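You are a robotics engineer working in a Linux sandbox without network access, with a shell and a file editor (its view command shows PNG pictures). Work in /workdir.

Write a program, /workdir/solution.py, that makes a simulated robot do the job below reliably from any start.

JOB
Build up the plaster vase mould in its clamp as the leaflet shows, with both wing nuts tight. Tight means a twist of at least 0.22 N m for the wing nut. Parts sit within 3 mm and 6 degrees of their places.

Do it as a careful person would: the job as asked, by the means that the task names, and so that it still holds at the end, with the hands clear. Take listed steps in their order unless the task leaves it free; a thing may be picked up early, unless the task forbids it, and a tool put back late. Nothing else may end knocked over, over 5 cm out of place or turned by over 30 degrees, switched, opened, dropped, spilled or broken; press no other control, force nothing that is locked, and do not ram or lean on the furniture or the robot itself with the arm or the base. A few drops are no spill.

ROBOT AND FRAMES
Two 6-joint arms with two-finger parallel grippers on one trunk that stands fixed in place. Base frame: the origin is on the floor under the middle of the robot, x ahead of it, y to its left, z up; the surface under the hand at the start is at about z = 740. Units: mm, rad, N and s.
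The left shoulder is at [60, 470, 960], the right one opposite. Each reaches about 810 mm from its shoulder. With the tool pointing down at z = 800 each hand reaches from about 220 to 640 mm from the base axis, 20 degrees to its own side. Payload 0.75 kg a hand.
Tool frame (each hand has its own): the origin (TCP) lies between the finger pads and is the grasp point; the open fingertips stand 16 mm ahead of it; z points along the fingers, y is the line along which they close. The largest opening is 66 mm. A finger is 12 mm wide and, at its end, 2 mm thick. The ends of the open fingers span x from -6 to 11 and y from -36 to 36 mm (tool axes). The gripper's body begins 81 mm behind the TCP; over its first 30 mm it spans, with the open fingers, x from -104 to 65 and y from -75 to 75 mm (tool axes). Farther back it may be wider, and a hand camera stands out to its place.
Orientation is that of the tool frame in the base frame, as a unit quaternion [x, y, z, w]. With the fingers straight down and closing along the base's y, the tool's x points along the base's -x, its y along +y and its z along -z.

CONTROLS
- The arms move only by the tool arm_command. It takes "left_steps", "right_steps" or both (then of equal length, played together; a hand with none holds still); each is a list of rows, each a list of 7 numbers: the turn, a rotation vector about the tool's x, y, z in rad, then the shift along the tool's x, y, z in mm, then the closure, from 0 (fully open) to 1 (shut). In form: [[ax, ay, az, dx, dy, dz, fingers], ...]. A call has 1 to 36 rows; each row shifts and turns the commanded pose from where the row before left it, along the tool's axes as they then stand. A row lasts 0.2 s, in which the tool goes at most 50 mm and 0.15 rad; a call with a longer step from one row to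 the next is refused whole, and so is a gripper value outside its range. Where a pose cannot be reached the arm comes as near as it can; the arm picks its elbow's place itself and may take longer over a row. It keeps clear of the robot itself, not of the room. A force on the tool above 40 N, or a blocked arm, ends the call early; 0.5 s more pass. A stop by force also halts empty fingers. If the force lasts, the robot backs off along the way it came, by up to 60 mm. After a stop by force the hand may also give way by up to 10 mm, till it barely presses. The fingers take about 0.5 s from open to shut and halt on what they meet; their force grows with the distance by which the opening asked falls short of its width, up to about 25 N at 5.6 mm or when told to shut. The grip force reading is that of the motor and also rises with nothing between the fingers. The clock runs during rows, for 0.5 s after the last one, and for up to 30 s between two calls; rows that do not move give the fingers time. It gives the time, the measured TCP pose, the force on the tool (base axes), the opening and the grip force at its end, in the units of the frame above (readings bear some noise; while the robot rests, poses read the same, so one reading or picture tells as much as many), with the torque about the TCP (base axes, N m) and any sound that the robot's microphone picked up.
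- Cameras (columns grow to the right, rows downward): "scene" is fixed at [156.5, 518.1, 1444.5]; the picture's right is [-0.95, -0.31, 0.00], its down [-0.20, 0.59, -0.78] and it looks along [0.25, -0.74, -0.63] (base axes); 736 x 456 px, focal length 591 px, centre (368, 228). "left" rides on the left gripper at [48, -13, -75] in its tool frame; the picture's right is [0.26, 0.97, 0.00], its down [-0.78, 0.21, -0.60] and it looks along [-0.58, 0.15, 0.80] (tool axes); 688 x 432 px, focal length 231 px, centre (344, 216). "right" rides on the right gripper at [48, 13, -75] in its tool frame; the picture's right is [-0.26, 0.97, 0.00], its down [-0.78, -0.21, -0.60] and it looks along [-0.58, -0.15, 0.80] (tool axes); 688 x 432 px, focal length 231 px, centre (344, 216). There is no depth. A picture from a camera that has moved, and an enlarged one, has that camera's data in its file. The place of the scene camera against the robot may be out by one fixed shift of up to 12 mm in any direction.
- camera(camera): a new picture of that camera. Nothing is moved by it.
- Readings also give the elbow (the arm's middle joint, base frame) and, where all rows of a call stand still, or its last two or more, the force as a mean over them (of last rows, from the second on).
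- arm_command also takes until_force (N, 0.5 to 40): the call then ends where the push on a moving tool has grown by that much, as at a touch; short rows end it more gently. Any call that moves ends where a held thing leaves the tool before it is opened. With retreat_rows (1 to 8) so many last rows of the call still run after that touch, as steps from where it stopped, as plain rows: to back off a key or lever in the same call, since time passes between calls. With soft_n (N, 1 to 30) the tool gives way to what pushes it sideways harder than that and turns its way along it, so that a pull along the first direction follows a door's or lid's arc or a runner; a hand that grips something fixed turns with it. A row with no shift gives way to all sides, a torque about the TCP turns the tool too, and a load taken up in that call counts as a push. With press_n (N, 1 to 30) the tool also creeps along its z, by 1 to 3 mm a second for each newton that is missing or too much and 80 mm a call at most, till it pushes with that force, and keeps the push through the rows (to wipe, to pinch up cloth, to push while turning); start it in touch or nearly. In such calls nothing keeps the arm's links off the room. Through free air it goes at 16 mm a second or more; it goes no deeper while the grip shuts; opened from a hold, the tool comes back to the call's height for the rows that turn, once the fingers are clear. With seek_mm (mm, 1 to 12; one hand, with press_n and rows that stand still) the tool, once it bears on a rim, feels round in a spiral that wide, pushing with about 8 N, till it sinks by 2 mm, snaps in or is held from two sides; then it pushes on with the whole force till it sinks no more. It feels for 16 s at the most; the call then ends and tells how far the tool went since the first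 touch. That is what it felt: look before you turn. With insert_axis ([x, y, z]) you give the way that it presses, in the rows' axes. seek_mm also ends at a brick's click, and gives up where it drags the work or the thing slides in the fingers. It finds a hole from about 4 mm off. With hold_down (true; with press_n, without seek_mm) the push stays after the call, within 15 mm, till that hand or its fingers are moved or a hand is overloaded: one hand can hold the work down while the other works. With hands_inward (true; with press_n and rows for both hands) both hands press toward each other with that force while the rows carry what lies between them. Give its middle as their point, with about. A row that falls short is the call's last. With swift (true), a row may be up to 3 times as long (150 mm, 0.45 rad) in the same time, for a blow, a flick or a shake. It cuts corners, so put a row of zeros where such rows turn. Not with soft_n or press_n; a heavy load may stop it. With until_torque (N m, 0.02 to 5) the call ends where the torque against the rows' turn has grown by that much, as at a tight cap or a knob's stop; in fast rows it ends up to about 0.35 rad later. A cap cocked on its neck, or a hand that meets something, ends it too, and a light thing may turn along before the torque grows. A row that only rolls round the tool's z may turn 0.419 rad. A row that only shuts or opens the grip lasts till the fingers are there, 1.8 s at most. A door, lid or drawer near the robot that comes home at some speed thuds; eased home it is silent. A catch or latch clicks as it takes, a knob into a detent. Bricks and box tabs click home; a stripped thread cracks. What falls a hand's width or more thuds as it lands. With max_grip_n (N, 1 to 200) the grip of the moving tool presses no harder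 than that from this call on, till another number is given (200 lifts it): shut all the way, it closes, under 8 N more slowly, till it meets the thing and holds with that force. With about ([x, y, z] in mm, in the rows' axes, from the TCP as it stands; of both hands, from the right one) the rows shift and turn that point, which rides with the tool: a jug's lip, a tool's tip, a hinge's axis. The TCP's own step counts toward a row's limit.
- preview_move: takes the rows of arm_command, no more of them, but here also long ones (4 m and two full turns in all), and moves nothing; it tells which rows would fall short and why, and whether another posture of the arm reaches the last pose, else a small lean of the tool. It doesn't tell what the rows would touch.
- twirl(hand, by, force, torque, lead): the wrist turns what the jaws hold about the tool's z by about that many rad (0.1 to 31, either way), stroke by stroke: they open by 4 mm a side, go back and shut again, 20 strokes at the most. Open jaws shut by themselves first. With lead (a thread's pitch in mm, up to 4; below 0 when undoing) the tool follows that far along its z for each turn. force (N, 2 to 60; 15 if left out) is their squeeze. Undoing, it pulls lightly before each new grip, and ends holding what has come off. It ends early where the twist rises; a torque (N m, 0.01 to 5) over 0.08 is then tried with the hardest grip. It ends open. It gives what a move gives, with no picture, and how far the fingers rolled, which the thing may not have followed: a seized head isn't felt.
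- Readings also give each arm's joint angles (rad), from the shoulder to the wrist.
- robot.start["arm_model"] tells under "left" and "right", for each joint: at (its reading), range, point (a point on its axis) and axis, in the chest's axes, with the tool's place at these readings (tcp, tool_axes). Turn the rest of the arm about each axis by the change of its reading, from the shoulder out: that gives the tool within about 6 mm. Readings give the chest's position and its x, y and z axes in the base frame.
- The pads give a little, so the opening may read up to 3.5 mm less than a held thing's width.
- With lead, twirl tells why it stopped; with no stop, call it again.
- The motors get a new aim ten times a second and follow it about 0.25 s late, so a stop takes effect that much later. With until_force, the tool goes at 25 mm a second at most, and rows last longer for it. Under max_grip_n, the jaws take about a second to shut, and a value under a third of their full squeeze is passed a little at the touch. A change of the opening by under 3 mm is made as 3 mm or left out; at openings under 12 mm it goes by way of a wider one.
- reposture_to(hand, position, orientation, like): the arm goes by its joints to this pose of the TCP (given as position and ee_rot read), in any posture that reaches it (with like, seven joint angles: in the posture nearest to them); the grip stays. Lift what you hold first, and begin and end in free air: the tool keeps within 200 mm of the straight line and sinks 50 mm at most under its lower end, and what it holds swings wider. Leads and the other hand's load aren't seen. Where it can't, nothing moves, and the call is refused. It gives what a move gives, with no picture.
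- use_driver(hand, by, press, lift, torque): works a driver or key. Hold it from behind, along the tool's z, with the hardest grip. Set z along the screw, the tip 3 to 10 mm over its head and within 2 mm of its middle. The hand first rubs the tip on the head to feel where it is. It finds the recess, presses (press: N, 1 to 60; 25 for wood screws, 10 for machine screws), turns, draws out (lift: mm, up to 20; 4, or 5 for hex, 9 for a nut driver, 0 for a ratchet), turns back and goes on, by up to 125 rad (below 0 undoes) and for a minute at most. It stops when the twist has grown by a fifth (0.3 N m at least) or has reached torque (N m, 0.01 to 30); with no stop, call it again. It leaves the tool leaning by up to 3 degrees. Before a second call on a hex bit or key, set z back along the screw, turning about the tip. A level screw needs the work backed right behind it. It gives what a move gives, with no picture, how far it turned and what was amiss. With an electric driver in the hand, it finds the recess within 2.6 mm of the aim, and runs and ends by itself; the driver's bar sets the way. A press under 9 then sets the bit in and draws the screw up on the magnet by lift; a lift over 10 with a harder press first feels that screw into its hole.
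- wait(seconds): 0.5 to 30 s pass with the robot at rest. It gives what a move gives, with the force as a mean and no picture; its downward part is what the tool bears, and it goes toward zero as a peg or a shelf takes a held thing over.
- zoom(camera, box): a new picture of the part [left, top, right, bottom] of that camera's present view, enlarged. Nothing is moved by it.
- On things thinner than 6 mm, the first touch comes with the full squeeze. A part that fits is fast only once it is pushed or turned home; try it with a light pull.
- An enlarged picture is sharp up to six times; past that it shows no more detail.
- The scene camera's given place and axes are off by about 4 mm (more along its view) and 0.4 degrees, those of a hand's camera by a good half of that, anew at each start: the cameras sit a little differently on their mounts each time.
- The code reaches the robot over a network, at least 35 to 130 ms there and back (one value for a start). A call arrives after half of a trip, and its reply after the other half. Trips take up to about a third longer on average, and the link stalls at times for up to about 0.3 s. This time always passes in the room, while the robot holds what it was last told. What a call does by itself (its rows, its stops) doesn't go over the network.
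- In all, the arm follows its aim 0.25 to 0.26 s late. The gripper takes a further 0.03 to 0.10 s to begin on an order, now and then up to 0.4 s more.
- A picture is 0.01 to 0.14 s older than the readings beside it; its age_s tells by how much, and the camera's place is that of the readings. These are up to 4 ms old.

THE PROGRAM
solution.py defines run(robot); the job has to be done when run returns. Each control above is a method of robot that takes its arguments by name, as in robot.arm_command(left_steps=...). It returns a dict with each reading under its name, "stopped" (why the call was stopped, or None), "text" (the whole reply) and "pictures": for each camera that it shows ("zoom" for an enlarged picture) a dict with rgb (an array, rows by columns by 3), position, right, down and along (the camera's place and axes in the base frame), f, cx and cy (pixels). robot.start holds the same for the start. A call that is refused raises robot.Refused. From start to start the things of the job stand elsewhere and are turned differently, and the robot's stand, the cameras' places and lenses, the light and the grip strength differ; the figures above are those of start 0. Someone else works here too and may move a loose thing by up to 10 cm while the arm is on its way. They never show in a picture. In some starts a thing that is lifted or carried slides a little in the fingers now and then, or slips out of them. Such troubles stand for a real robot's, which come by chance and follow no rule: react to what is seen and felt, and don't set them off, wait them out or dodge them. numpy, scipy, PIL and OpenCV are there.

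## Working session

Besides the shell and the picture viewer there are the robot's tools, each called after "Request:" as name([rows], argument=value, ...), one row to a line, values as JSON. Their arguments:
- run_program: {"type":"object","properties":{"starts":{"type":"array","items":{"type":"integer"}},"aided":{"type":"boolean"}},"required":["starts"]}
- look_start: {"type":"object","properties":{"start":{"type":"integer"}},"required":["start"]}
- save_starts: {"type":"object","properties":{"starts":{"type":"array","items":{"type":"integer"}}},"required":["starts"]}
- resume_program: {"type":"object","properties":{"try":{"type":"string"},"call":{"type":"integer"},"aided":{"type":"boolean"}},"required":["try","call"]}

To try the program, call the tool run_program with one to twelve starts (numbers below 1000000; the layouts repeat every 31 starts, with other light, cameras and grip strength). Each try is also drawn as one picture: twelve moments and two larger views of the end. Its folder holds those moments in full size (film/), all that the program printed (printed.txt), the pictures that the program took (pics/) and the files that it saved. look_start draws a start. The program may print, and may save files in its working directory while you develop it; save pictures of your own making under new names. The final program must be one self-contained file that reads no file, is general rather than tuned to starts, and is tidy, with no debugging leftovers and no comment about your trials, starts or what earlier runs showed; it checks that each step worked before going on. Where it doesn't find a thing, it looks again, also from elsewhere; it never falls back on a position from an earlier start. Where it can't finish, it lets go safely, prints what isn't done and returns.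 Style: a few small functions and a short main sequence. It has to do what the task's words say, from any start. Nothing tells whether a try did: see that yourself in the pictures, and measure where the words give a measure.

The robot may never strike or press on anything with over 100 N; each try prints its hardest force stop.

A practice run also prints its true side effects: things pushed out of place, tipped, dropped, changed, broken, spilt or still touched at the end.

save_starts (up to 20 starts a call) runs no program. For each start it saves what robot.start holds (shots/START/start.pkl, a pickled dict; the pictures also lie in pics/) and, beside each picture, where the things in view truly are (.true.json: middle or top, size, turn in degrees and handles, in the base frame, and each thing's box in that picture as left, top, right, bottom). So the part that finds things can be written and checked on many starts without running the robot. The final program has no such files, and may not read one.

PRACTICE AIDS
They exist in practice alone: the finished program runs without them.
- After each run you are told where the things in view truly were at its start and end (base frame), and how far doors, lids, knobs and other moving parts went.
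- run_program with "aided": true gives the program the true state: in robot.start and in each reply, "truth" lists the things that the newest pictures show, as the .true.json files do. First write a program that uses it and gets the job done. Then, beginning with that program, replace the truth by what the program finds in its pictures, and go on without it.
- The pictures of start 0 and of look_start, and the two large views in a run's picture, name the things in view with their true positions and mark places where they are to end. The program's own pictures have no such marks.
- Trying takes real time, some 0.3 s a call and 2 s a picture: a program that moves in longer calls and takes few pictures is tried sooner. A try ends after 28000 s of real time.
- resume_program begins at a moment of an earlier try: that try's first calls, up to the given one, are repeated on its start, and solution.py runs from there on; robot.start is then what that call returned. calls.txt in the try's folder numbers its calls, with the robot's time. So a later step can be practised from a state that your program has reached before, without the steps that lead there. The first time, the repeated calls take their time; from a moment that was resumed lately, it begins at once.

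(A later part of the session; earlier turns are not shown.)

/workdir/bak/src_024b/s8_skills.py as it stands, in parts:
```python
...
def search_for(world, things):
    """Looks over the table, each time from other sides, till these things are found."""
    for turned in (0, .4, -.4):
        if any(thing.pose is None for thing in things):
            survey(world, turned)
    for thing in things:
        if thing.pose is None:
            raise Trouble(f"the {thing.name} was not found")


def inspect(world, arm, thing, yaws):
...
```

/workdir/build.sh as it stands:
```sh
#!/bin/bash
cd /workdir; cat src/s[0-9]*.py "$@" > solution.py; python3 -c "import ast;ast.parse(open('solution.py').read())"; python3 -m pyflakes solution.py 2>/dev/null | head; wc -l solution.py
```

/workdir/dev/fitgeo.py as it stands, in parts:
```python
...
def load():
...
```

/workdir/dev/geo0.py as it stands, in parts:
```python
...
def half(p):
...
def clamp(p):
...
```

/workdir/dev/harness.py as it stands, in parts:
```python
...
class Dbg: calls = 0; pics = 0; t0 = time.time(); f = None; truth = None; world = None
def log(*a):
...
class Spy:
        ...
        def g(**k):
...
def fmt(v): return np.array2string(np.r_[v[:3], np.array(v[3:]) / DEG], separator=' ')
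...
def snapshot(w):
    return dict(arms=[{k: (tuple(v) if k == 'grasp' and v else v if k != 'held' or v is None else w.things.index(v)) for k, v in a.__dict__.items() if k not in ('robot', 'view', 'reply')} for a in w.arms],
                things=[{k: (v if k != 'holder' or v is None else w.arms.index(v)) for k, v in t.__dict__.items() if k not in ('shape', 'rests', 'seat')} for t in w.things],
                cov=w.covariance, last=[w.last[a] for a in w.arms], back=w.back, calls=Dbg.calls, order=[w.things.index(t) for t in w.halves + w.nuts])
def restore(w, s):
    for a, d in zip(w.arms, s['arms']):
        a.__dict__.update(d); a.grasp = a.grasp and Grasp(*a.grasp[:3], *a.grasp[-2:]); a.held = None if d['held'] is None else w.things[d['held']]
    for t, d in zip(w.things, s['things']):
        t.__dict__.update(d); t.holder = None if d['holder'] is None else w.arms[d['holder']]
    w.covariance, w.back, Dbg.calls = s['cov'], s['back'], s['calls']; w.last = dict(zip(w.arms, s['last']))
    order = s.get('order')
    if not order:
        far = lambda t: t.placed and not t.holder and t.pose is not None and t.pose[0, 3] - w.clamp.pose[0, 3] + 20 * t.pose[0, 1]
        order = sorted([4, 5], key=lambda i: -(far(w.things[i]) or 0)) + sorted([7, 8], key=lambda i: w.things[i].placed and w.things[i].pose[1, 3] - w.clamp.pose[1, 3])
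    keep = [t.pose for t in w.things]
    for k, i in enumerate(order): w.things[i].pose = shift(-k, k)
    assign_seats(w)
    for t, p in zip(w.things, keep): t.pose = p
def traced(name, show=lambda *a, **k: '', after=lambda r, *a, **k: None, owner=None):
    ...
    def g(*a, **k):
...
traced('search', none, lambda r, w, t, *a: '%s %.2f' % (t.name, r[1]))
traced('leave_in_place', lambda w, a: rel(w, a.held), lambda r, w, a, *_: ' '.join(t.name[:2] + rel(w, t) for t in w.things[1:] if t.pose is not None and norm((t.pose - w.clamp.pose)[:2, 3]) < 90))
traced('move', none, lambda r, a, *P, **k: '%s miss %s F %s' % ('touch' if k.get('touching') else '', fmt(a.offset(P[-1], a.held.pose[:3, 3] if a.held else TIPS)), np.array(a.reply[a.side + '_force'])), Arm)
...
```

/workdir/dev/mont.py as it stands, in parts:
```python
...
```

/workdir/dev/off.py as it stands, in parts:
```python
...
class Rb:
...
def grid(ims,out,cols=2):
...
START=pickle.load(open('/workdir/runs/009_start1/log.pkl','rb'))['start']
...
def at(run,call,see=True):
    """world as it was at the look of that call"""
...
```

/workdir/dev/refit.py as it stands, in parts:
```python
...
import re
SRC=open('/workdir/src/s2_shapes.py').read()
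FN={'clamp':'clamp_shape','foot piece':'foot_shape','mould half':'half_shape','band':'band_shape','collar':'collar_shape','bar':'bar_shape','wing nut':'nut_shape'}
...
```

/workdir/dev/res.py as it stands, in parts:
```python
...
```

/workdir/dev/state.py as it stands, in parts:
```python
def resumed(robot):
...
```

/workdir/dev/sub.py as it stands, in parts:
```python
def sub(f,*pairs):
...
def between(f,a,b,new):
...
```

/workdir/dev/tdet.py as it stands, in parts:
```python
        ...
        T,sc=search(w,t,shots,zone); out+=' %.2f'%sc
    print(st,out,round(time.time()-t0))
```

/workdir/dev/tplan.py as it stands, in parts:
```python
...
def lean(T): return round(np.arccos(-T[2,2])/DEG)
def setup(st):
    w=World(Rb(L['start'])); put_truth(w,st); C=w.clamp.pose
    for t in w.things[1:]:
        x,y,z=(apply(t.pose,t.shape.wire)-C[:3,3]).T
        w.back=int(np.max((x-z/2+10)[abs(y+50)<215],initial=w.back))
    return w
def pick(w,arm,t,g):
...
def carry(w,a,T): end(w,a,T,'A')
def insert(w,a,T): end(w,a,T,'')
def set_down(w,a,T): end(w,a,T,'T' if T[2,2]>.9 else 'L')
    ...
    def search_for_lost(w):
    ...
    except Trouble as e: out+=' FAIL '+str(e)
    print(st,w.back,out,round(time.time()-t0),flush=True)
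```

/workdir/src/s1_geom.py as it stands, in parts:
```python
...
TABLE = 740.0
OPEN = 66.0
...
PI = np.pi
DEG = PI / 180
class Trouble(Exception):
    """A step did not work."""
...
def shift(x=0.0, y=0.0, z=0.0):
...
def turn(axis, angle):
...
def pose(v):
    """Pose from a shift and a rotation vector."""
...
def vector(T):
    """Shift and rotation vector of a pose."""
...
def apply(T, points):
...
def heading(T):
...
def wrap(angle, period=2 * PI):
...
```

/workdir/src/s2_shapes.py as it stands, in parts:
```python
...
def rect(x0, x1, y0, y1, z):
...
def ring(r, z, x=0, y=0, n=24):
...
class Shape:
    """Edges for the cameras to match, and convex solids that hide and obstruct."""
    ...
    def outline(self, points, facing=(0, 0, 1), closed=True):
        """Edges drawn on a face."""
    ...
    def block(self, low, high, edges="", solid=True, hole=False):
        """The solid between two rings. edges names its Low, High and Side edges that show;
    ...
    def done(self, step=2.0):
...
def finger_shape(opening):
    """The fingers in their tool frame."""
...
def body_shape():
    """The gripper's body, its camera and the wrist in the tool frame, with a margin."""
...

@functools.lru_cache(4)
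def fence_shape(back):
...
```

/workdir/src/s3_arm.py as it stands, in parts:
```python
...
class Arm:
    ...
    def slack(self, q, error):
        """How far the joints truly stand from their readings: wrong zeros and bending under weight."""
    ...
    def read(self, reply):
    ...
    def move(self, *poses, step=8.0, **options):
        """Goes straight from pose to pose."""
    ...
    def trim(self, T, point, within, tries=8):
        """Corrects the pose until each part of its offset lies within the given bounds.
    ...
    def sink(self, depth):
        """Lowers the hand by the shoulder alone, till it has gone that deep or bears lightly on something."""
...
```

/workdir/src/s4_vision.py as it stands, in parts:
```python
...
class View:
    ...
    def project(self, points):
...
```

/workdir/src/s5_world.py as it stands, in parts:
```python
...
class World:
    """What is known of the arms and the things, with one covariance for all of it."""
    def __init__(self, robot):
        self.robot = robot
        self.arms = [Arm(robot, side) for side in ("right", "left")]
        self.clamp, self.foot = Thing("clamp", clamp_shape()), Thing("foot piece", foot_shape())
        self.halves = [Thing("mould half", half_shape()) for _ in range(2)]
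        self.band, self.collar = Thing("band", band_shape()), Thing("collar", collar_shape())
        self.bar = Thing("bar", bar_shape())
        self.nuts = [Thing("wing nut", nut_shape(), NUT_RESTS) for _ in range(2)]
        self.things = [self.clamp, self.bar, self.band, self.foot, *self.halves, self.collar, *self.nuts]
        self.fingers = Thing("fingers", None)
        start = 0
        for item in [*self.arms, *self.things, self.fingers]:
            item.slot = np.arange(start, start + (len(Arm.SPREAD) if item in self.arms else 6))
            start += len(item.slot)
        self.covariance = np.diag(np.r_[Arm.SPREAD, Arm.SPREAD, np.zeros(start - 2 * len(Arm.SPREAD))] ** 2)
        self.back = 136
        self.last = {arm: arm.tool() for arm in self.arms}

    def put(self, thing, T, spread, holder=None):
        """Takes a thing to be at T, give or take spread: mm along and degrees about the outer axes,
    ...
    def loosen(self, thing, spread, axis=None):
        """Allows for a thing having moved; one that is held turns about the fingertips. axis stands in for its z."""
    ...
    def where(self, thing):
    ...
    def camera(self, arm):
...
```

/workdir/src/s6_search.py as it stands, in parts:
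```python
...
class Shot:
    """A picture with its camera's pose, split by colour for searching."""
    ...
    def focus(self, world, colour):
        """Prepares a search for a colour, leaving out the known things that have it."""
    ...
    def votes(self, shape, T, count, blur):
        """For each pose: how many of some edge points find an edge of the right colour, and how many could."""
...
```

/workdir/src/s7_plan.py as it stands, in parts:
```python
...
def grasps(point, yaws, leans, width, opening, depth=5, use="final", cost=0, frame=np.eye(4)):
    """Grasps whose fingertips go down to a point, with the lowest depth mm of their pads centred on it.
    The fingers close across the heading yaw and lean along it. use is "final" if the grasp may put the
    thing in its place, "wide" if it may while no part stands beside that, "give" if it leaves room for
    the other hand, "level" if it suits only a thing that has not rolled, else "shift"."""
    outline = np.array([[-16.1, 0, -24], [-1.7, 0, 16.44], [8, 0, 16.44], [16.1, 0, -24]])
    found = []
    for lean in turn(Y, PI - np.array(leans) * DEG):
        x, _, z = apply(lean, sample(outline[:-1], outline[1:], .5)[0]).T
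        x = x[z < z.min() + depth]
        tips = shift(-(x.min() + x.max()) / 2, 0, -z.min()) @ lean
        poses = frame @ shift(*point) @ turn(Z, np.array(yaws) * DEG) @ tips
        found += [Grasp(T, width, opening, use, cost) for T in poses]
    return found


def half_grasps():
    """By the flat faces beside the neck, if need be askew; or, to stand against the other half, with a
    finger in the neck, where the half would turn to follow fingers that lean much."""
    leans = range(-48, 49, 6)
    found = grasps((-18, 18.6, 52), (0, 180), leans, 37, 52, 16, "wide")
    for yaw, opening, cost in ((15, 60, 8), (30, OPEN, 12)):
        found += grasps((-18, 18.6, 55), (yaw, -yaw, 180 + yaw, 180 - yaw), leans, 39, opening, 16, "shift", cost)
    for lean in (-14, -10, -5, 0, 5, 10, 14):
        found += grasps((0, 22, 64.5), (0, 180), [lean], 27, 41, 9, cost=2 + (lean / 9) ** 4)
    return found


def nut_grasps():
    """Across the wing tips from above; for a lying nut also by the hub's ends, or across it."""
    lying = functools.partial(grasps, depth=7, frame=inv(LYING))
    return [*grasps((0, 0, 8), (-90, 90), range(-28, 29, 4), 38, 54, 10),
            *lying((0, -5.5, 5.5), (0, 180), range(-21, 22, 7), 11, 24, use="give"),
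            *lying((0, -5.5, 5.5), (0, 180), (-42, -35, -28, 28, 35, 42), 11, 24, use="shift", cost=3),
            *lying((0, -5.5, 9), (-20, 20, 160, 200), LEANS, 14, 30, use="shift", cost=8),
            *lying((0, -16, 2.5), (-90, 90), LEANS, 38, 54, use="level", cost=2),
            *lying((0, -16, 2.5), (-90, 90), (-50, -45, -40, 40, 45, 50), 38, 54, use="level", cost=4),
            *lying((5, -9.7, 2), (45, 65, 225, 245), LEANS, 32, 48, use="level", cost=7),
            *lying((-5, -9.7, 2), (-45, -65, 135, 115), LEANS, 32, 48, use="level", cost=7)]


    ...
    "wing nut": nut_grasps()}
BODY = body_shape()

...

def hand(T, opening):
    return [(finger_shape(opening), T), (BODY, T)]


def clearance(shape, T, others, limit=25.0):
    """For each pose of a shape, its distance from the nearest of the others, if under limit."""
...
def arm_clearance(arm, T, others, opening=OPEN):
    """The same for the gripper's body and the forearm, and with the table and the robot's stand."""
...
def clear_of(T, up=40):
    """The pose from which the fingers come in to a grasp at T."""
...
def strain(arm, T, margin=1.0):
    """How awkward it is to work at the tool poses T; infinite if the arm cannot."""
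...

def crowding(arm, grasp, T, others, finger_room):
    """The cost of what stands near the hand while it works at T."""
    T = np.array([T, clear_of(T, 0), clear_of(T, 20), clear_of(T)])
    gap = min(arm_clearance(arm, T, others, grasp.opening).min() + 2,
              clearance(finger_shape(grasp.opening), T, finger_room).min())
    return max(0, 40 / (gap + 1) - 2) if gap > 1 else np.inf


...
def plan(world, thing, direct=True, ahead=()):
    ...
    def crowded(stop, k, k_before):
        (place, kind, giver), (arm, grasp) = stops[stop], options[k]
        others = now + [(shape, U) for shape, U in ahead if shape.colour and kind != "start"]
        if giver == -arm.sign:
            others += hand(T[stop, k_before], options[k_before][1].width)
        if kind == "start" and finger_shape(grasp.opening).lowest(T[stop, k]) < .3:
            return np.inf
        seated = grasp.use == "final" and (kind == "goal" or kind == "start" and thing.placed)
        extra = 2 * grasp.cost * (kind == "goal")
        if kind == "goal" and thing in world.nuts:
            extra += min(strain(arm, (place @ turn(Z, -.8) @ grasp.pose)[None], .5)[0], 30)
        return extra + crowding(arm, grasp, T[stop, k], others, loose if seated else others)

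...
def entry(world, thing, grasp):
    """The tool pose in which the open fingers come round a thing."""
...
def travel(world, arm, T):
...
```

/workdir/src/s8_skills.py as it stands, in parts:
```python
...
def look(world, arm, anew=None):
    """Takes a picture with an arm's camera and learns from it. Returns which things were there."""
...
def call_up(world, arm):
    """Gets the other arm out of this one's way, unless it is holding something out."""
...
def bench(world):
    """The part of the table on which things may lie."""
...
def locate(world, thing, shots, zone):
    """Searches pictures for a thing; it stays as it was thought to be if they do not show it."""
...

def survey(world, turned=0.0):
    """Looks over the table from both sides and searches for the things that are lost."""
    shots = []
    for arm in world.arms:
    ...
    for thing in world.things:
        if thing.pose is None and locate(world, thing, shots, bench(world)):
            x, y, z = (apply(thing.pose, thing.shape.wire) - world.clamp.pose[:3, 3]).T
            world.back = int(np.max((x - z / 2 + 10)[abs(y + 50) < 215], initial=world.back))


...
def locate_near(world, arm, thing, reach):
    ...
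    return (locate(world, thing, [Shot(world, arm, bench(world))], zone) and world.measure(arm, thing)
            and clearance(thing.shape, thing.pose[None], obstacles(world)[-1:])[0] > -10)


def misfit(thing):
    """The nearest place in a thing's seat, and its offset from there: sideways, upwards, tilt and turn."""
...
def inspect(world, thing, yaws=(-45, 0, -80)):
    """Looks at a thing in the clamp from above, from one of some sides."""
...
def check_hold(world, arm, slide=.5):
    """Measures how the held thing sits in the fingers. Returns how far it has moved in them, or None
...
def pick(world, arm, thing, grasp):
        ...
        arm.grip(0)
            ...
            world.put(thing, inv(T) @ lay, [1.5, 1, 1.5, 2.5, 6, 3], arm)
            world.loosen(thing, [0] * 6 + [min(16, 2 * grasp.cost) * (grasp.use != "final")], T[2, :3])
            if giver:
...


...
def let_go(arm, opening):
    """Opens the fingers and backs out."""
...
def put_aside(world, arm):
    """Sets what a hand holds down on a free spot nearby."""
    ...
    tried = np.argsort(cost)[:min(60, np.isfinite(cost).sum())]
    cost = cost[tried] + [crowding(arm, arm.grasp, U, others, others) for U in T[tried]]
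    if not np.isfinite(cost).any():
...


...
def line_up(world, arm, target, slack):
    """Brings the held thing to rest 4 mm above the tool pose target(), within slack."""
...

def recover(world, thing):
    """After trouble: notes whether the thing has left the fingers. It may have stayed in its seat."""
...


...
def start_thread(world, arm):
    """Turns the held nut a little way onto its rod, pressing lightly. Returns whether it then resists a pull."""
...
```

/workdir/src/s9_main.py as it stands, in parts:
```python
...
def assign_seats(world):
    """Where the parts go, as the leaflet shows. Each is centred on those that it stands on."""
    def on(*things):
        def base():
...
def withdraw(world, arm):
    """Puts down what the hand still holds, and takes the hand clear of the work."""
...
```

```bash
cd /workdir && export OMP_NUM_THREADS=1 && cat > dev/t4.py <<'E'
exec(open('/workdir/dev/tplan.py').read().split("if __name__")[0])
for st in range(20):
    w=setup(st); assign_seats(w); h=w.halves[0]; arm=w.arms[1]
    d=h.pose[:2,3]-arm.base[:2,3]; o='%2d D%d phi%d'%(st,norm(d),wrap(heading(h.pose)-np.arctan2(d[1],d[0]),PI)/DEG)
    for x in (-18,18):
      o+=' | x%d'%x
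      for yaw in (0,15,30):
        G=[(l,g) for l in range(-52,53,2) for g in grasps((x,18.6,60),(yaw,-yaw,180+yaw,180-yaw),[l],37,52,16)]
        c=np.min([strain(a,h.pose@np.array([g.pose for _,g in G])) for a in w.arms],0); ok=[round(np.sign(-g.pose[0,2])*abs(l)) for (l,g),k in zip(G,c) if np.isfinite(k)]
        o+=' %s'%min(ok,key=abs,default='--')
    print(o)
E
python3 dev/t4.py; python3 dev/mont.py pics/m.png 2 1 runs/027_start47/ov/{004,006}.jpg 2>&1 | tail -1; ls runs/027_start47/ov | head -12
```

```text
 0 D582 phi-10 | x-18 0 0 0 | x18 -8 -6 -6
 1 D635 phi69 | x-18 -26 -14 -10 | x18 -34 -20 -14
 2 D603 phi22 | x-18 0 0 0 | x18 -8 -10 -10
 3 D584 phi-61 | x-18 -6 -4 -4 | x18 -16 -10 -8
 4 D544 phi-84 | x-18 0 0 0 | x18 0 0 0
 5 D544 phi43 | x-18 0 0 0 | x18 0 0 0
 6 D538 phi-22 | x-18 0 0 0 | x18 0 0 0
 7 D516 phi16 | x-18 0 0 0 | x18 0 0 0
 8 D641 phi-3 | x-18 22 22 24 | x18 12 12 12
 9 D506 phi26 | x-18 0 0 0 | x18 0 0 0
10 D592 phi-1 | x-18 8 8 8 | x18 0 0 0
11 D715 phi-57 | x-18 -14 -12 -12 | x18 -22 -20 -20
12 D547 phi57 | x-18 0 0 0 | x18 0 0 0
13 D675 phi-53 | x-18 -- -42 -30 | x18 -- 40 34
14 D492 phi32 | x-18 0 0 0 | x18 0 0 0
15 D543 phi89 | x-18 0 0 0 | x18 0 0 0
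16 D523 phi25 | x-18 0 0 0 | x18 0 0 0
17 D685 phi-65 | x-18 -- -- -52 | x18 -- -- --
18 D618 phi-2 | x-18 16 16 16 | x18 6 6 6
19 D603 phi8 | x-18 -2 0 0 | x18 -12 -10 -10
FileNotFoundError: [Errno 2] No such file or directory: 'runs/027_start47/ov/004.jpg'
003.jpg
003.pic
003.pkl
005.jpg
005.pic
005.pkl
007.jpg
007.pic
007.pkl
009.jpg
009.pic
009.pkl
```

```bash
cd /workdir && cat > dev/x6.py <<'E'
def variants(lean, tw, tilt, x, z):
    """lean > 0: hand towards +x of the half"""
    F = shift(x, 18.6, z) @ turn(Z, tw * DEG) @ turn(X, tilt * DEG); skew = tw or tilt
    G = grasps((0, 0, 0), (0, 180), [lean, -lean], 39 if skew else 37, 66 if skew else 52, 14, 'shift' if skew else 'wide', 8 * bool(skew), F)
    return [g for g in G if -(inv(F) @ g.pose)[0, 2] * lean >= 0]
def run(robot):
    w = resumed(robot); arm = w.arms[1]; half = min(w.halves, key=lambda h: h.pose[0, 3])
    spots = shift(430, 220, TABLE) @ turn(Z, np.arange(24) * PI / 12)
    for e, nxt in zip(EXP, EXP[1:] + EXP[:1]):
        try:
            G = variants(*e); g = G[strain(arm, np.array([entry(w, half, g) for g in G])).argmin()]
            log('EXP', e)
            pick(w, arm, half, g)
            cost = strain(arm, spots @ inv(half.pose)) + np.min([strain(arm, spots @ g.pose) for g in variants(*nxt)], 0)
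            spot = spots[cost.argmin()]
            carry(w, arm, shift(-60, 40, 130) @ spot)
            set_down(w, arm, spot)
        except Exception as e:
            log('TROUBLE', traceback.format_exc()[-100:]); recover(w, half)
            if half.holder: put_aside(w, arm)
        search_for_lost(w)
    for arm in w.arms: withdraw(w, arm)
EXP = [(0, 0, 0, -17, 61), (24, 0, 0, -17, 61), (-24, 0, 0, 17, 61), (0, 0, 0, 17, 61), (-42, 0, 0, -17, 61), (42, 0, 0, -17, 61),
       (-36, 0, 15, -17, 58), (-36, 0, -15, -17, 58), (-36, 15, -15, -17, 58), (-36, -15, 15, -17, 58), (-36, 30, -12, -17, 58), (-36, -30, 12, -17, 58), (-42, 30, 0, -17, 58), (-42, -30, 0, -17, 58)]
E
python3 dev/res.py 027_start10 82 && ./build.sh dev/harness.py dev/state.py dev/x6.py
```

```text
1886 solution.py
```

Request:
resume_program(try="027_start10", call=82, aided=true)

```text
start 10: the program ran to its end; ended at 747 s after 275 calls; force stops 0; side effects: none; picture: runs/029_start10/film.png
truly, at the start (base frame, mm): plaster foot piece middle [567.0, -197.0, 754.0], turned -106.0 degrees; plaster mould half middle [566.0, 163.0, 780.0], turned 149.0 degrees; plaster mould half middle [451.0, 273.0, 780.0], turned 124.0 degrees; mould band middle [396.0, -195.0, 748.0], turned 100.0 degrees; plaster pouring collar middle [318.0, 186.0, 754.0], turned -75.0 degrees; clamp bar middle [330.0, 6.0, 747.0], turned -105.0 degrees; wing nut middle [367.0, 273.0, 748.0], turned 74.0 degrees; wing nut middle [417.0, 126.0, 748.0], turned 51.0 degrees; firing rod middle [405.0, 360.0, 763.0], turned 0.0 degrees; drilled post middle [545.0, 400.0, 838.0], turned -90.0 degrees; firing rod middle [405.0, 400.0, 763.0], turned 0.0 degrees; firing rod middle [405.0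, 440.0, 763.0], turned 0.0 degrees; rod rest middle [450.0, 400.0, 753.0], turned -90.0 degrees
truly, at the end (base frame, mm): plaster foot piece middle [491.0, 21.0, 772.0], turned -90.0 degrees; plaster mould half middle [566.0, 163.0, 780.0], turned 149.0 degrees; plaster mould half middle [412.0, 229.0, 780.0], turned 35.0 degrees; mould band middle [396.0, -195.0, 748.0], turned 100.0 degrees; plaster pouring collar middle [318.0, 186.0, 754.0], turned -75.0 degrees; clamp bar middle [330.0, 6.0, 747.0], turned -105.0 degrees; wing nut middle [367.0, 273.0, 748.0], turned 74.0 degrees; wing nut middle [417.0, 126.0, 748.0], turned 51.0 degrees; firing rod middle [405.0, 400.0, 763.0], turned 0.0 degrees; firing rod middle [405.0, 360.0, 763.0], turned 0.0 degrees; firing rod middle [405.0, 440.0, 763.0], turned 0.0 degrees; drilled post middle [545.0, 400.0, 838.0], turned -90.0 degrees; rod rest middle [450.0, 400.0, 753.0], turned -90.0 degrees; square foot middle [470.0, 560.0, 759.0], turned -90.0 degrees
```

```bash
cd /workdir && awk '/EXP/{printf "\n%s ", $0} /grip 0/{printf "w%s ", $5} /in hand/{sub(/.*plan/,""); printf "%s ", $0} /check_hold/{printf "%s ", $3} /TROUBLE|STOPPED/{printf "%s ", substr($0,1,90)}' runs/029_start10/log.txt; python3 dev/mont.py pics/m.png 2 1 runs/027_start47/ov/{003,005}.jpg
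```

```text
 82 EXP (0, 0, 0, -17, 61) w36.8 1.0  [ 1.2  0.3  1.2  0.3 -0.3  0.2] 0.3 0.3 
103 EXP (24, 0, 0, -17, 61) w36.5 1.2  [-0.9 -0.4  0.2 -0.4  0.4 -0.2] 0.3 0.1 
123 EXP (-24, 0, 0, 17, 61) w36.5 2.0  [ 0.9 -1.3  1.4 -1.  -0.3  0.6] 0.2 0.2 
142 EXP (0, 0, 0, 17, 61) w36.5 1.6  [-1.8 -0.5  0.5 -0.3 -0.1  0.6] 0.6 0.4 
162 EXP (-42, 0, 0, -17, 61) w36.5 0.7  [ 0.6 -0.8  0.1 -0.6 -0.2 -0.1] 0.1 0.1 
183 EXP (42, 0, 0, -17, 61) w36.5 0.8  [-0.5  0.5 -0.5  0.2  0.2  0.3] 0.5 0.3 
202 EXP (-36, 0, 15, -17, 58) w37.7 5.1  [-2.3  1.7 -1.1  3.4  0.3 -2.8] 0.3 0.1 0.1 
223 EXP (-36, 0, -15, -17, 58) w40.3 8.2  [-0.7 -6.1  0.4 -6.4  0.2 -0.5] 0.3 0.5 
241 EXP (-36, 15, -15, -17, 58) w38.9 5.4  [-0.5 -2.6 -1.5 -3.4 -0.3  1. ] 0.3 0.6 
261 EXP (-36, -15, 15, -17, 58) w40.9 14.8  [ -4.5   4.4  -4.1   7.4  -0.4 -10.2] 0.4 0.1 
279 EXP (-36, 30, -12, -17, 58) w37.4 16.5  [-0.5 -0.  -1.5 -3.   3.1 13.1] 0.4 0.5 0.2 
299 EXP (-36, -30, 12, -17, 58) w40.0 29.3  [ -5.   -1.   -4.5   6.2  -0.8 -25.2] 0.2 0.3 
317 EXP (-42, 30, 0, -17, 58) w40.0 21.5  [ 2.2  0.8  2.4 -3.6  2.6 19.9] 3.9 0.4 0.2 
339 EXP (-42, -30, 0, -17, 58) w38.3 None 355 TROUBLE ouble(f"the fingers missed the {thing.name}") 
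```

View /workdir/pics/m.png

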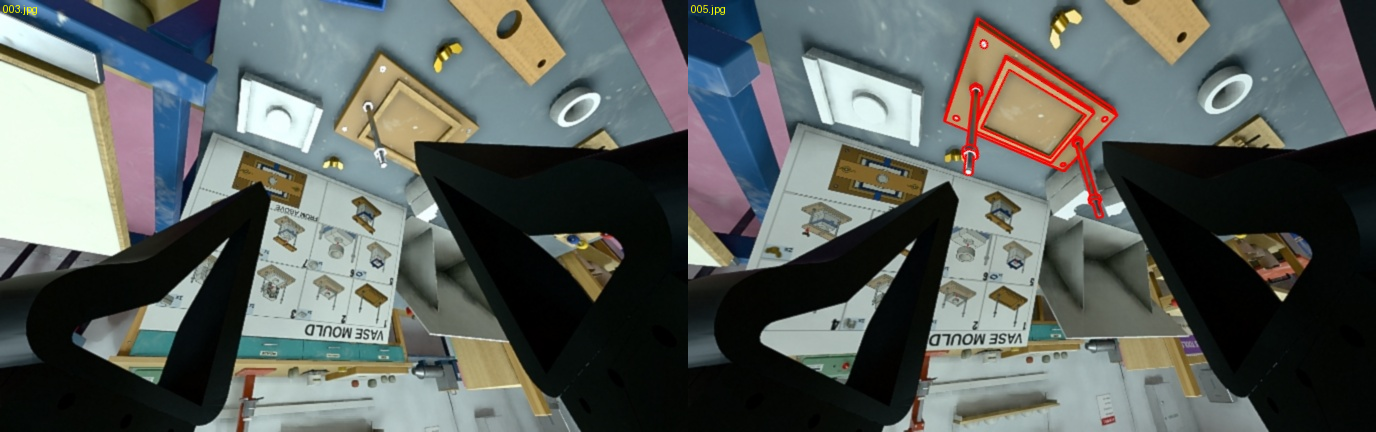

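```bash
cd /workdir && python3 - <<'E'
import sys; sys.path.insert(0,'dev')
from sub import *
between('src/s7_plan.py','def half_grasps','def nut_grasps','''def half_grasps():
    """By the flat faces beside the neck, leaning away from the keys; for a far half also askew. With a
    finger in the neck, a half can be taken from against the other one."""
    found = grasps((0, 22, 62), (0, 180), range(-10, 11, 5), 27, 41, 9, cost=14)
    for side, way in itertools.product((-1, 1), repeat=2):
        found += grasps((17 * side, 18.6, 61), [90 - 90 * way], side * way * np.arange(0, 49, 6), 37, 52, 14, "wide")
    for yaw, tilt in itertools.product((0, -15, 15, -30, 30), (0, -14, 14)):
        frame = shift(-17, 18.6, 58) @ turn(Z, yaw * DEG) @ turn(X, tilt * DEG)
        found += grasps((0, 0, 0), (0, 180), (-48, -38, -25, 25, 38, 48), 39, OPEN if yaw or tilt else 52, 14,
                        "shift", 1 + abs(yaw) / 2 + abs(tilt), frame)
    return found


''')
sub('src/s7_plan.py','''use is "final" if the grasp may put the
    thing in its place, "wide" if it may while no part stands beside that, "give" if it leaves room for
    the other hand, "level" if it suits only a thing that has not rolled, else "shift"."""''',
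'''use is "final" if the grasp may put the
    thing in its place and take it out, "wide" if it leaves a gap to the part beside that place, "give" if
    it leaves room for the other hand, "level" if it suits only a thing that has not rolled, else "shift"."""''',
'''        seated = grasp.use == "final" and (kind == "goal" or kind == "start" and thing.placed)
''','''        seated = kind == "goal" or kind == "start" and thing.placed and grasp.use == "final"
''',
'def crowding(arm, grasp, T, others, finger_room):','def crowding(arm, opening, T, others, finger_room):',
'''    gap = min(arm_clearance(arm, T, others, grasp.opening).min() + 2,
              clearance(finger_shape(grasp.opening), T, finger_room).min())''',
'''    gap = min(arm_clearance(arm, T, others, opening).min() + 2, clearance(finger_shape(opening), T, finger_room).min())''',
'crowding(arm, grasp, T[stop, k]','crowding(arm, grasp.opening, T[stop, k]')
between('src/s7_plan.py','BODY = body','def hand(','''BODY, LEAFLET, FENCE = body_shape(), leaflet_shape(), fence_shape()


def surroundings(world):
    """(shape, pose) of what stands round the work."""
    if world.clamp.pose is None:
        return []
    centre = shift(*world.clamp.pose[:3, 3])
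    return [(LEAFLET, centre @ world.leaflet), (FENCE, centre)]


def obstacles(world, but=()):
    """The same for all that stands in a hand's way."""
    lying = [t for t in world.things if t.pose is not None and not t.holder and t not in but]
    return [(t.shape, t.pose) for t in lying] + surroundings(world)


''')
between('src/s2_shapes.py','@functools.lru_cache(4)',None,'''def leaflet_shape():
    s = Shape()
    s.block(rect(0, 250, -210, 210, 0), rect(134, 250, -210, 210, 265))
    s.outline([[0, -210, 0], [0, 210, 0], [134, 210, 265], [134, -210, 265]], (-2, 0, 1))
    s.wires = s.corners
    return s.done()


def fence_shape():
    """Room kept free round the work, measured from the clamp along the base's axes: the second leaflet,
    the other tools on the left and the slab roller on the right."""
    s = Shape()
    s.block(rect(260, 400, 165, 600, 0), rect(165, 400, 165, 600, 275))
    for *ground, height in ((-110, 260, 320, 600, 35), (38, 72, 363, 397, 189),
                            (39, 74, -700, -266, 102), (60, 400, -700, -360, 140)):
        s.block(rect(*ground, 0), rect(*ground, height))
    s.wires = s.corners
    return s.done()

''')
sub('src/s5_world.py','self.back = 136','self.leaflet = shift(135, -55)')
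sub('src/s8_skills.py','obstacles(world)[-1:]','surroundings(world)',
'''        if thing.pose is None and locate(world, thing, shots, bench(world)):
            x, y, z = (apply(thing.pose, thing.shape.wire) - world.clamp.pose[:3, 3]).T
            world.back = int(np.max((x - z / 2 + 10)[abs(y + 50) < 215], initial=world.back))
''','''        if thing.pose is None:
            locate(world, thing, shots, bench(world))
    find_leaflet(world, shots)
''','''def survey(''','''def find_leaflet(world, shots):
    """Measures how much room the leaflet leaves behind the clamp."""
    x, y, yaw = np.mgrid[110:220:2, -70:-40:3, -7:7.1:1].reshape(3, -1)
    T = shift(x, y) @ turn(Z, yaw * DEG)
    for shot in shots:
        shot.focus(world, "plaster")
    found, shown = sum(shot.votes(LEAFLET, shift(*world.clamp.pose[:3, 3]) @ T, 150, 2) for shot in shots)
    if shots and (found / (shown + 20)).max() > .35:
        world.leaflet = shift(-2) @ T[(found / (shown + 20)).argmax()]


def survey(''',
'crowding(arm, arm.grasp, U,','crowding(arm, arm.grasp.opening, U,',
'min(16, 2 * grasp.cost) * (grasp.use != "final")','min(20, 2 * grasp.cost) * (grasp.use != "final")')
between('src/s8_skills.py','def insert(','def recover(','''def finger_gap(world, arm):
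    """The room that a finger needs between the held half and the one in the clamp."""
    if arm.grasp.use != "wide" or not any(half.placed for half in world.halves):
        return 0
    return 4 + .45 * (80 - apply(inv(arm.held.pose), finger_shape(arm.width).wire)[:, 2].min())


def insert(world, arm, goal):
    """Lowers the held thing into its seat and lets go. seat.rim above it, it has to be within seat.slack."""
    thing, seat, gap = arm.held, arm.held.seat, finger_gap(world, arm)
    place, aside = inv(seat.on()) @ goal, max(seat.aside, gap)
    underside = thing.shape.wire[thing.shape.wire[:, 2] < thing.shape.low[2] + .1]

    def target(up, out):
        return shift(z=up) @ seat.on() @ place @ shift(y=out) @ inv(thing.pose)

    def heights():
        return apply(inv(seat.on() @ place) @ world.where(thing), underside)[:, 2]

    def sink_to(height):
        arm.sink(heights().mean() - height)
        for other in world.things:
            if other.placed:
                world.loosen(other, [.6, .6, .1, .1, .1, .4])
        check_hold(world, arm)

    carry(world, arm, target(seat.rim + 22, aside + 3 * seat.aside) @ thing.pose)
    for guess in shift(*np.vstack([np.zeros((2, 3)), ring(2.5 * seat.slack, 0, n=5)[[0, 2, 4, 1, 3]]]).T):
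        line_up(world, arm, lambda: guess @ target(seat.rim, aside), seat.slack)
        if thing in world.nuts:
            if start_thread(world, arm):
                return leave_in_place(world, arm)
        else:
            sink_to(max(2, seat.rim - 9))
            if heights().mean() < seat.rim - 3 and heights().max() < seat.rim - 1:
                arm.move(target(3, gap), step=2, touching=True)
                arm.trim(target(3, gap), thing.pose[:3, 3], [.7, .7, 2.5, .02, .02, .015], 5)
                sink_to(-1.5)
                if heights().mean() < 3.5:
                    return leave_in_place(world, arm, 4 if gap else 12)
        arm.move(shift(z=max(0, seat.rim + 8 - heights().mean())) @ arm.tool(), touching=True)
    raise Trouble(f"the {thing.name} does not go into its place")


def leave_in_place(world, arm, wider=12):
    world.put(arm.held, world.where(arm.held), [1.5, 1.5, 1.5, 1, 1, 2])
    arm.held.placed = True
    let_go(arm, arm.width + wider)


def pushes(opening):
    """Tool poses that touch the back of a half low down, with nothing but a fingertip."""
    angles = np.arange(12) * PI / 6
    leans = turn(Z, angles)[:, None] @ turn(Y, np.array([20, 30, 40, 48]) * DEG)
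    T = (leans[:, :, None] @ turn(Z, angles) @ turn(Y, PI) @ shift(z=-16.44)).reshape(-1, 4, 4)
    _, y, z = np.moveaxis(apply(T, finger_shape(opening).wire), -1, 0)
    tip, rest = np.where(z < 8, y, np.inf).min(1), np.where((z > 15) & (z < 80), y, np.inf).min(1)
    return (shift(0, 40 - tip, 9 - z.min(1)) @ T)[rest > tip + 1]


def push_home(world, half):
    """Slides a half that stands out along the foot piece, up to its place."""
    def tool(push, out):
        return misfit(half)[0] @ shift(y=out) @ push

    gap, others, ways_in = (inv(misfit(half)[0]) @ half.pose)[1, 3], obstacles(world), pushes(14)
    if not 1.8 < gap < 22 or misfit(half)[1][2] > 5:
        return
    options = [(cost, arm, push) for arm in world.arms for cost, push in
               zip(strain(arm, tool(ways_in, 0)) + strain(arm, tool(ways_in, gap + 12)), ways_in) if cost < np.inf]
    options = [(cost + 3 * crowding(arm, 14, tool(push, gap + 12), others, others), arm, push)
               for cost, arm, push in sorted(options, key=lambda option: option[0])[:60]]
    cost, arm, push = min(options, key=lambda option: option[0], default=(np.inf,) * 3)
    if cost < np.inf:
        call_up(world, arm)
        arm.closure = 1 - 14 / OPEN
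        travel(world, arm, clear_of(tool(push, gap + 12), 20))
        look(world, arm)
        arm.move(tool(push, gap + 10), step=5)
        look(world, arm)
        arm.move(tool(push, 2), step=2, touching=True)
        arm.trim(tool(push, 0), np.array([0, 0, 16.44]), [.6, 3, 3, .05, .05, .05], 5)
        arm.move(tool(push, 12), clear_of(tool(push, 12), 20), step=4, touching=True)
        world.put(half, misfit(half)[0], [2, 2, .3, .3, .3, 2])


def sits(world, thing, ease):
    """Whether a thing is right in its place, a half after pushing it home. In doubt it is looked at from a second side."""
    for yaws in [(-45, 0, -80), (-80, 0, -45)] * (1 + (thing in world.halves)):
        if thing in world.halves:
            push_home(world, thing)
        inspect(world, thing, yaws)
        if thing in world.nuts or (misfit(thing)[1] < [min(thing.seat.tolerance + ease, 3), 2.8, 3.5, 4]).all():
            return True
    return False


''')
sub('dev/harness.py',"back=w.back,","leaflet=w.leaflet,","w.covariance, w.back, Dbg.calls = s['cov'], s['back'], s['calls']","w.covariance, w.leaflet, Dbg.calls = s['cov'], s.get('leaflet', shift(s.get('back', 0), -55)), s['calls']",
"traced('leave_in_place', lambda w, a: rel","traced('push_home', none, lambda r, w, h: None); traced('find_leaflet', none, lambda r, w, s: fmt(vector(w.leaflet)))\ntraced('leave_in_place', lambda w, a, *_: rel")
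between('dev/tplan.py',"    for t in w.things[1:]:\n        x,y,z","    return w","    w.leaflet=shift(LEAF.get(st,250)-97,-55)\n")
sub('dev/tplan.py','def setup','LEAF={0:255,1:254,2:288,3:232,5:273,6:274,7:291,8:283,9:258,10:253,11:249,12:277,14:276,15:249,16:257,17:277,18:264,13:285}\ndef setup','print(st,w.back,out','print(st,out')
E
export OMP_NUM_THREADS=1; cat > dev/t5.py <<'E'
exec(open('/workdir/dev/off.py').read())
for d in sorted(glob.glob('/workdir/runs/027*')):
    run=d.split('/')[-1]; first=min(int(f[-7:-4]) for f in glob.glob(d+'/state*.pkl'))
    calls=[c for c in sorted(int(f[-7:-4]) for f in glob.glob(d+'/ov/*.pkl')) if c<=first][1:]
    shots=[]; tr=None
    for c in calls:
        w,arm,pic=at(run,c); shots.append(Shot(w,arm,bench(w))); tr=tr or next((t for t in w.truth if t['name']=='mould leaflet'),None)
    w=World(Rb(START)); restore(w,pickle.load(open(f'{d}/state{first:03d}.pkl','rb'))); t0=time.time()
    x, y, yaw = np.mgrid[110:220:2, -70:-40:3, -7:7.1:1].reshape(3, -1); T = shift(x, y) @ turn(Z, yaw * DEG)
    for s in shots: s.focus(w,'plaster')
    found, shown = sum(shot.votes(LEAFLET, shift(*w.clamp.pose[:3, 3]) @ T, 150, 2) for shot in shots); sc=found/(shown+20); k=sc.argmax()
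    c=pickle.load(open('/workdir/dev/lay.pkl','rb'))[int(run.split('start')[1])%31][0]
    print(run,x[k],y[k],yaw[k],'%.2f %.2f'%(sc[k],sc[abs(x-x[k])>6].max()),'true',tr['centre'][0]-c[0]-96.5,round(tr['centre'][1]-c[1]-96*np.sin((tr['yaw']+90)*DEG)),tr['yaw']+90,'t%.1f'%(time.time()-t0),flush=True)
E
python3 dev/t5.py
```

```text
027_start10 174.0 -55.0 -2.0 0.62 0.59 true 156.5 -54 -3.0 t9.3
027_start11 168.0 -55.0 1.0 0.61 0.55 true 152.5 -55 0.0 t9.1
027_start12 200.0 -55.0 -1.0 0.62 0.59 true 180.5 -54 -1.0 t5.0
027_start14 198.0 -64.0 2.0 0.60 0.57 true 179.5 -60 2.0 t5.0
027_start18 186.0 -61.0 1.0 0.60 0.56 true 167.5 -61 0.0 t8.4
027_start34 152.0 -52.0 0.0 0.62 0.60 true 135.5 -50 0.0 t5.8
027_start37 196.0 -52.0 1.0 0.67 0.67 true 177.5 -50 0.0 t4.9
027_start38 214.0 -61.0 -1.0 0.64 0.63 true 194.5 -59 -1.0 t5.8
027_start39 206.0 -52.0 -2.0 0.59 0.55 true 186.5 -52 -3.0 t4.7
027_start46 172.0 -61.0 0.0 0.60 0.55 true 152.5 -55 0.0 t6.6
027_start47 178.0 -64.0 0.0 0.62 0.60 true 160.5 -63 1.0 t5.2
027_start48 200.0 -58.0 -2.0 0.64 0.63 true 180.5 -58 -2.0 t7.5
```

```bash
cd /workdir && export OMP_NUM_THREADS=1; cat > dev/t6.py <<'E'
exec(open('/workdir/dev/off.py').read())
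ims=[]
for run,c,x,y,yaw in (('027_start47',5,178,-64,0),('027_start47',9,178,-64,0),('027_start47',15,178,-64,0),('027_start47',18,178,-64,0)):
    cs=sorted(int(f[-7:-4]) for f in glob.glob(f'/workdir/runs/{run}/ov/*.pkl')); c=min(cs,key=lambda k:abs(k-c))
    w,arm,pic=at(run,c); im=np.asarray(pic['rgb']).copy(); M=inv(w.camera(arm))@shift(*w.clamp.pose[:3,3])@shift(x,y)@turn(Z,yaw*DEG)
    for u in arm.view.project(apply(M,LEAFLET.points[::3])): cv2.circle(im,(int(u[0]*8),int(u[1]*8)),4,(255,0,0),-1,cv2.LINE_AA,3)
    ims.append(im)
grid(ims,'/workdir/pics/m.png')
E
python3 dev/t6.py
```

```text
(no output)
```

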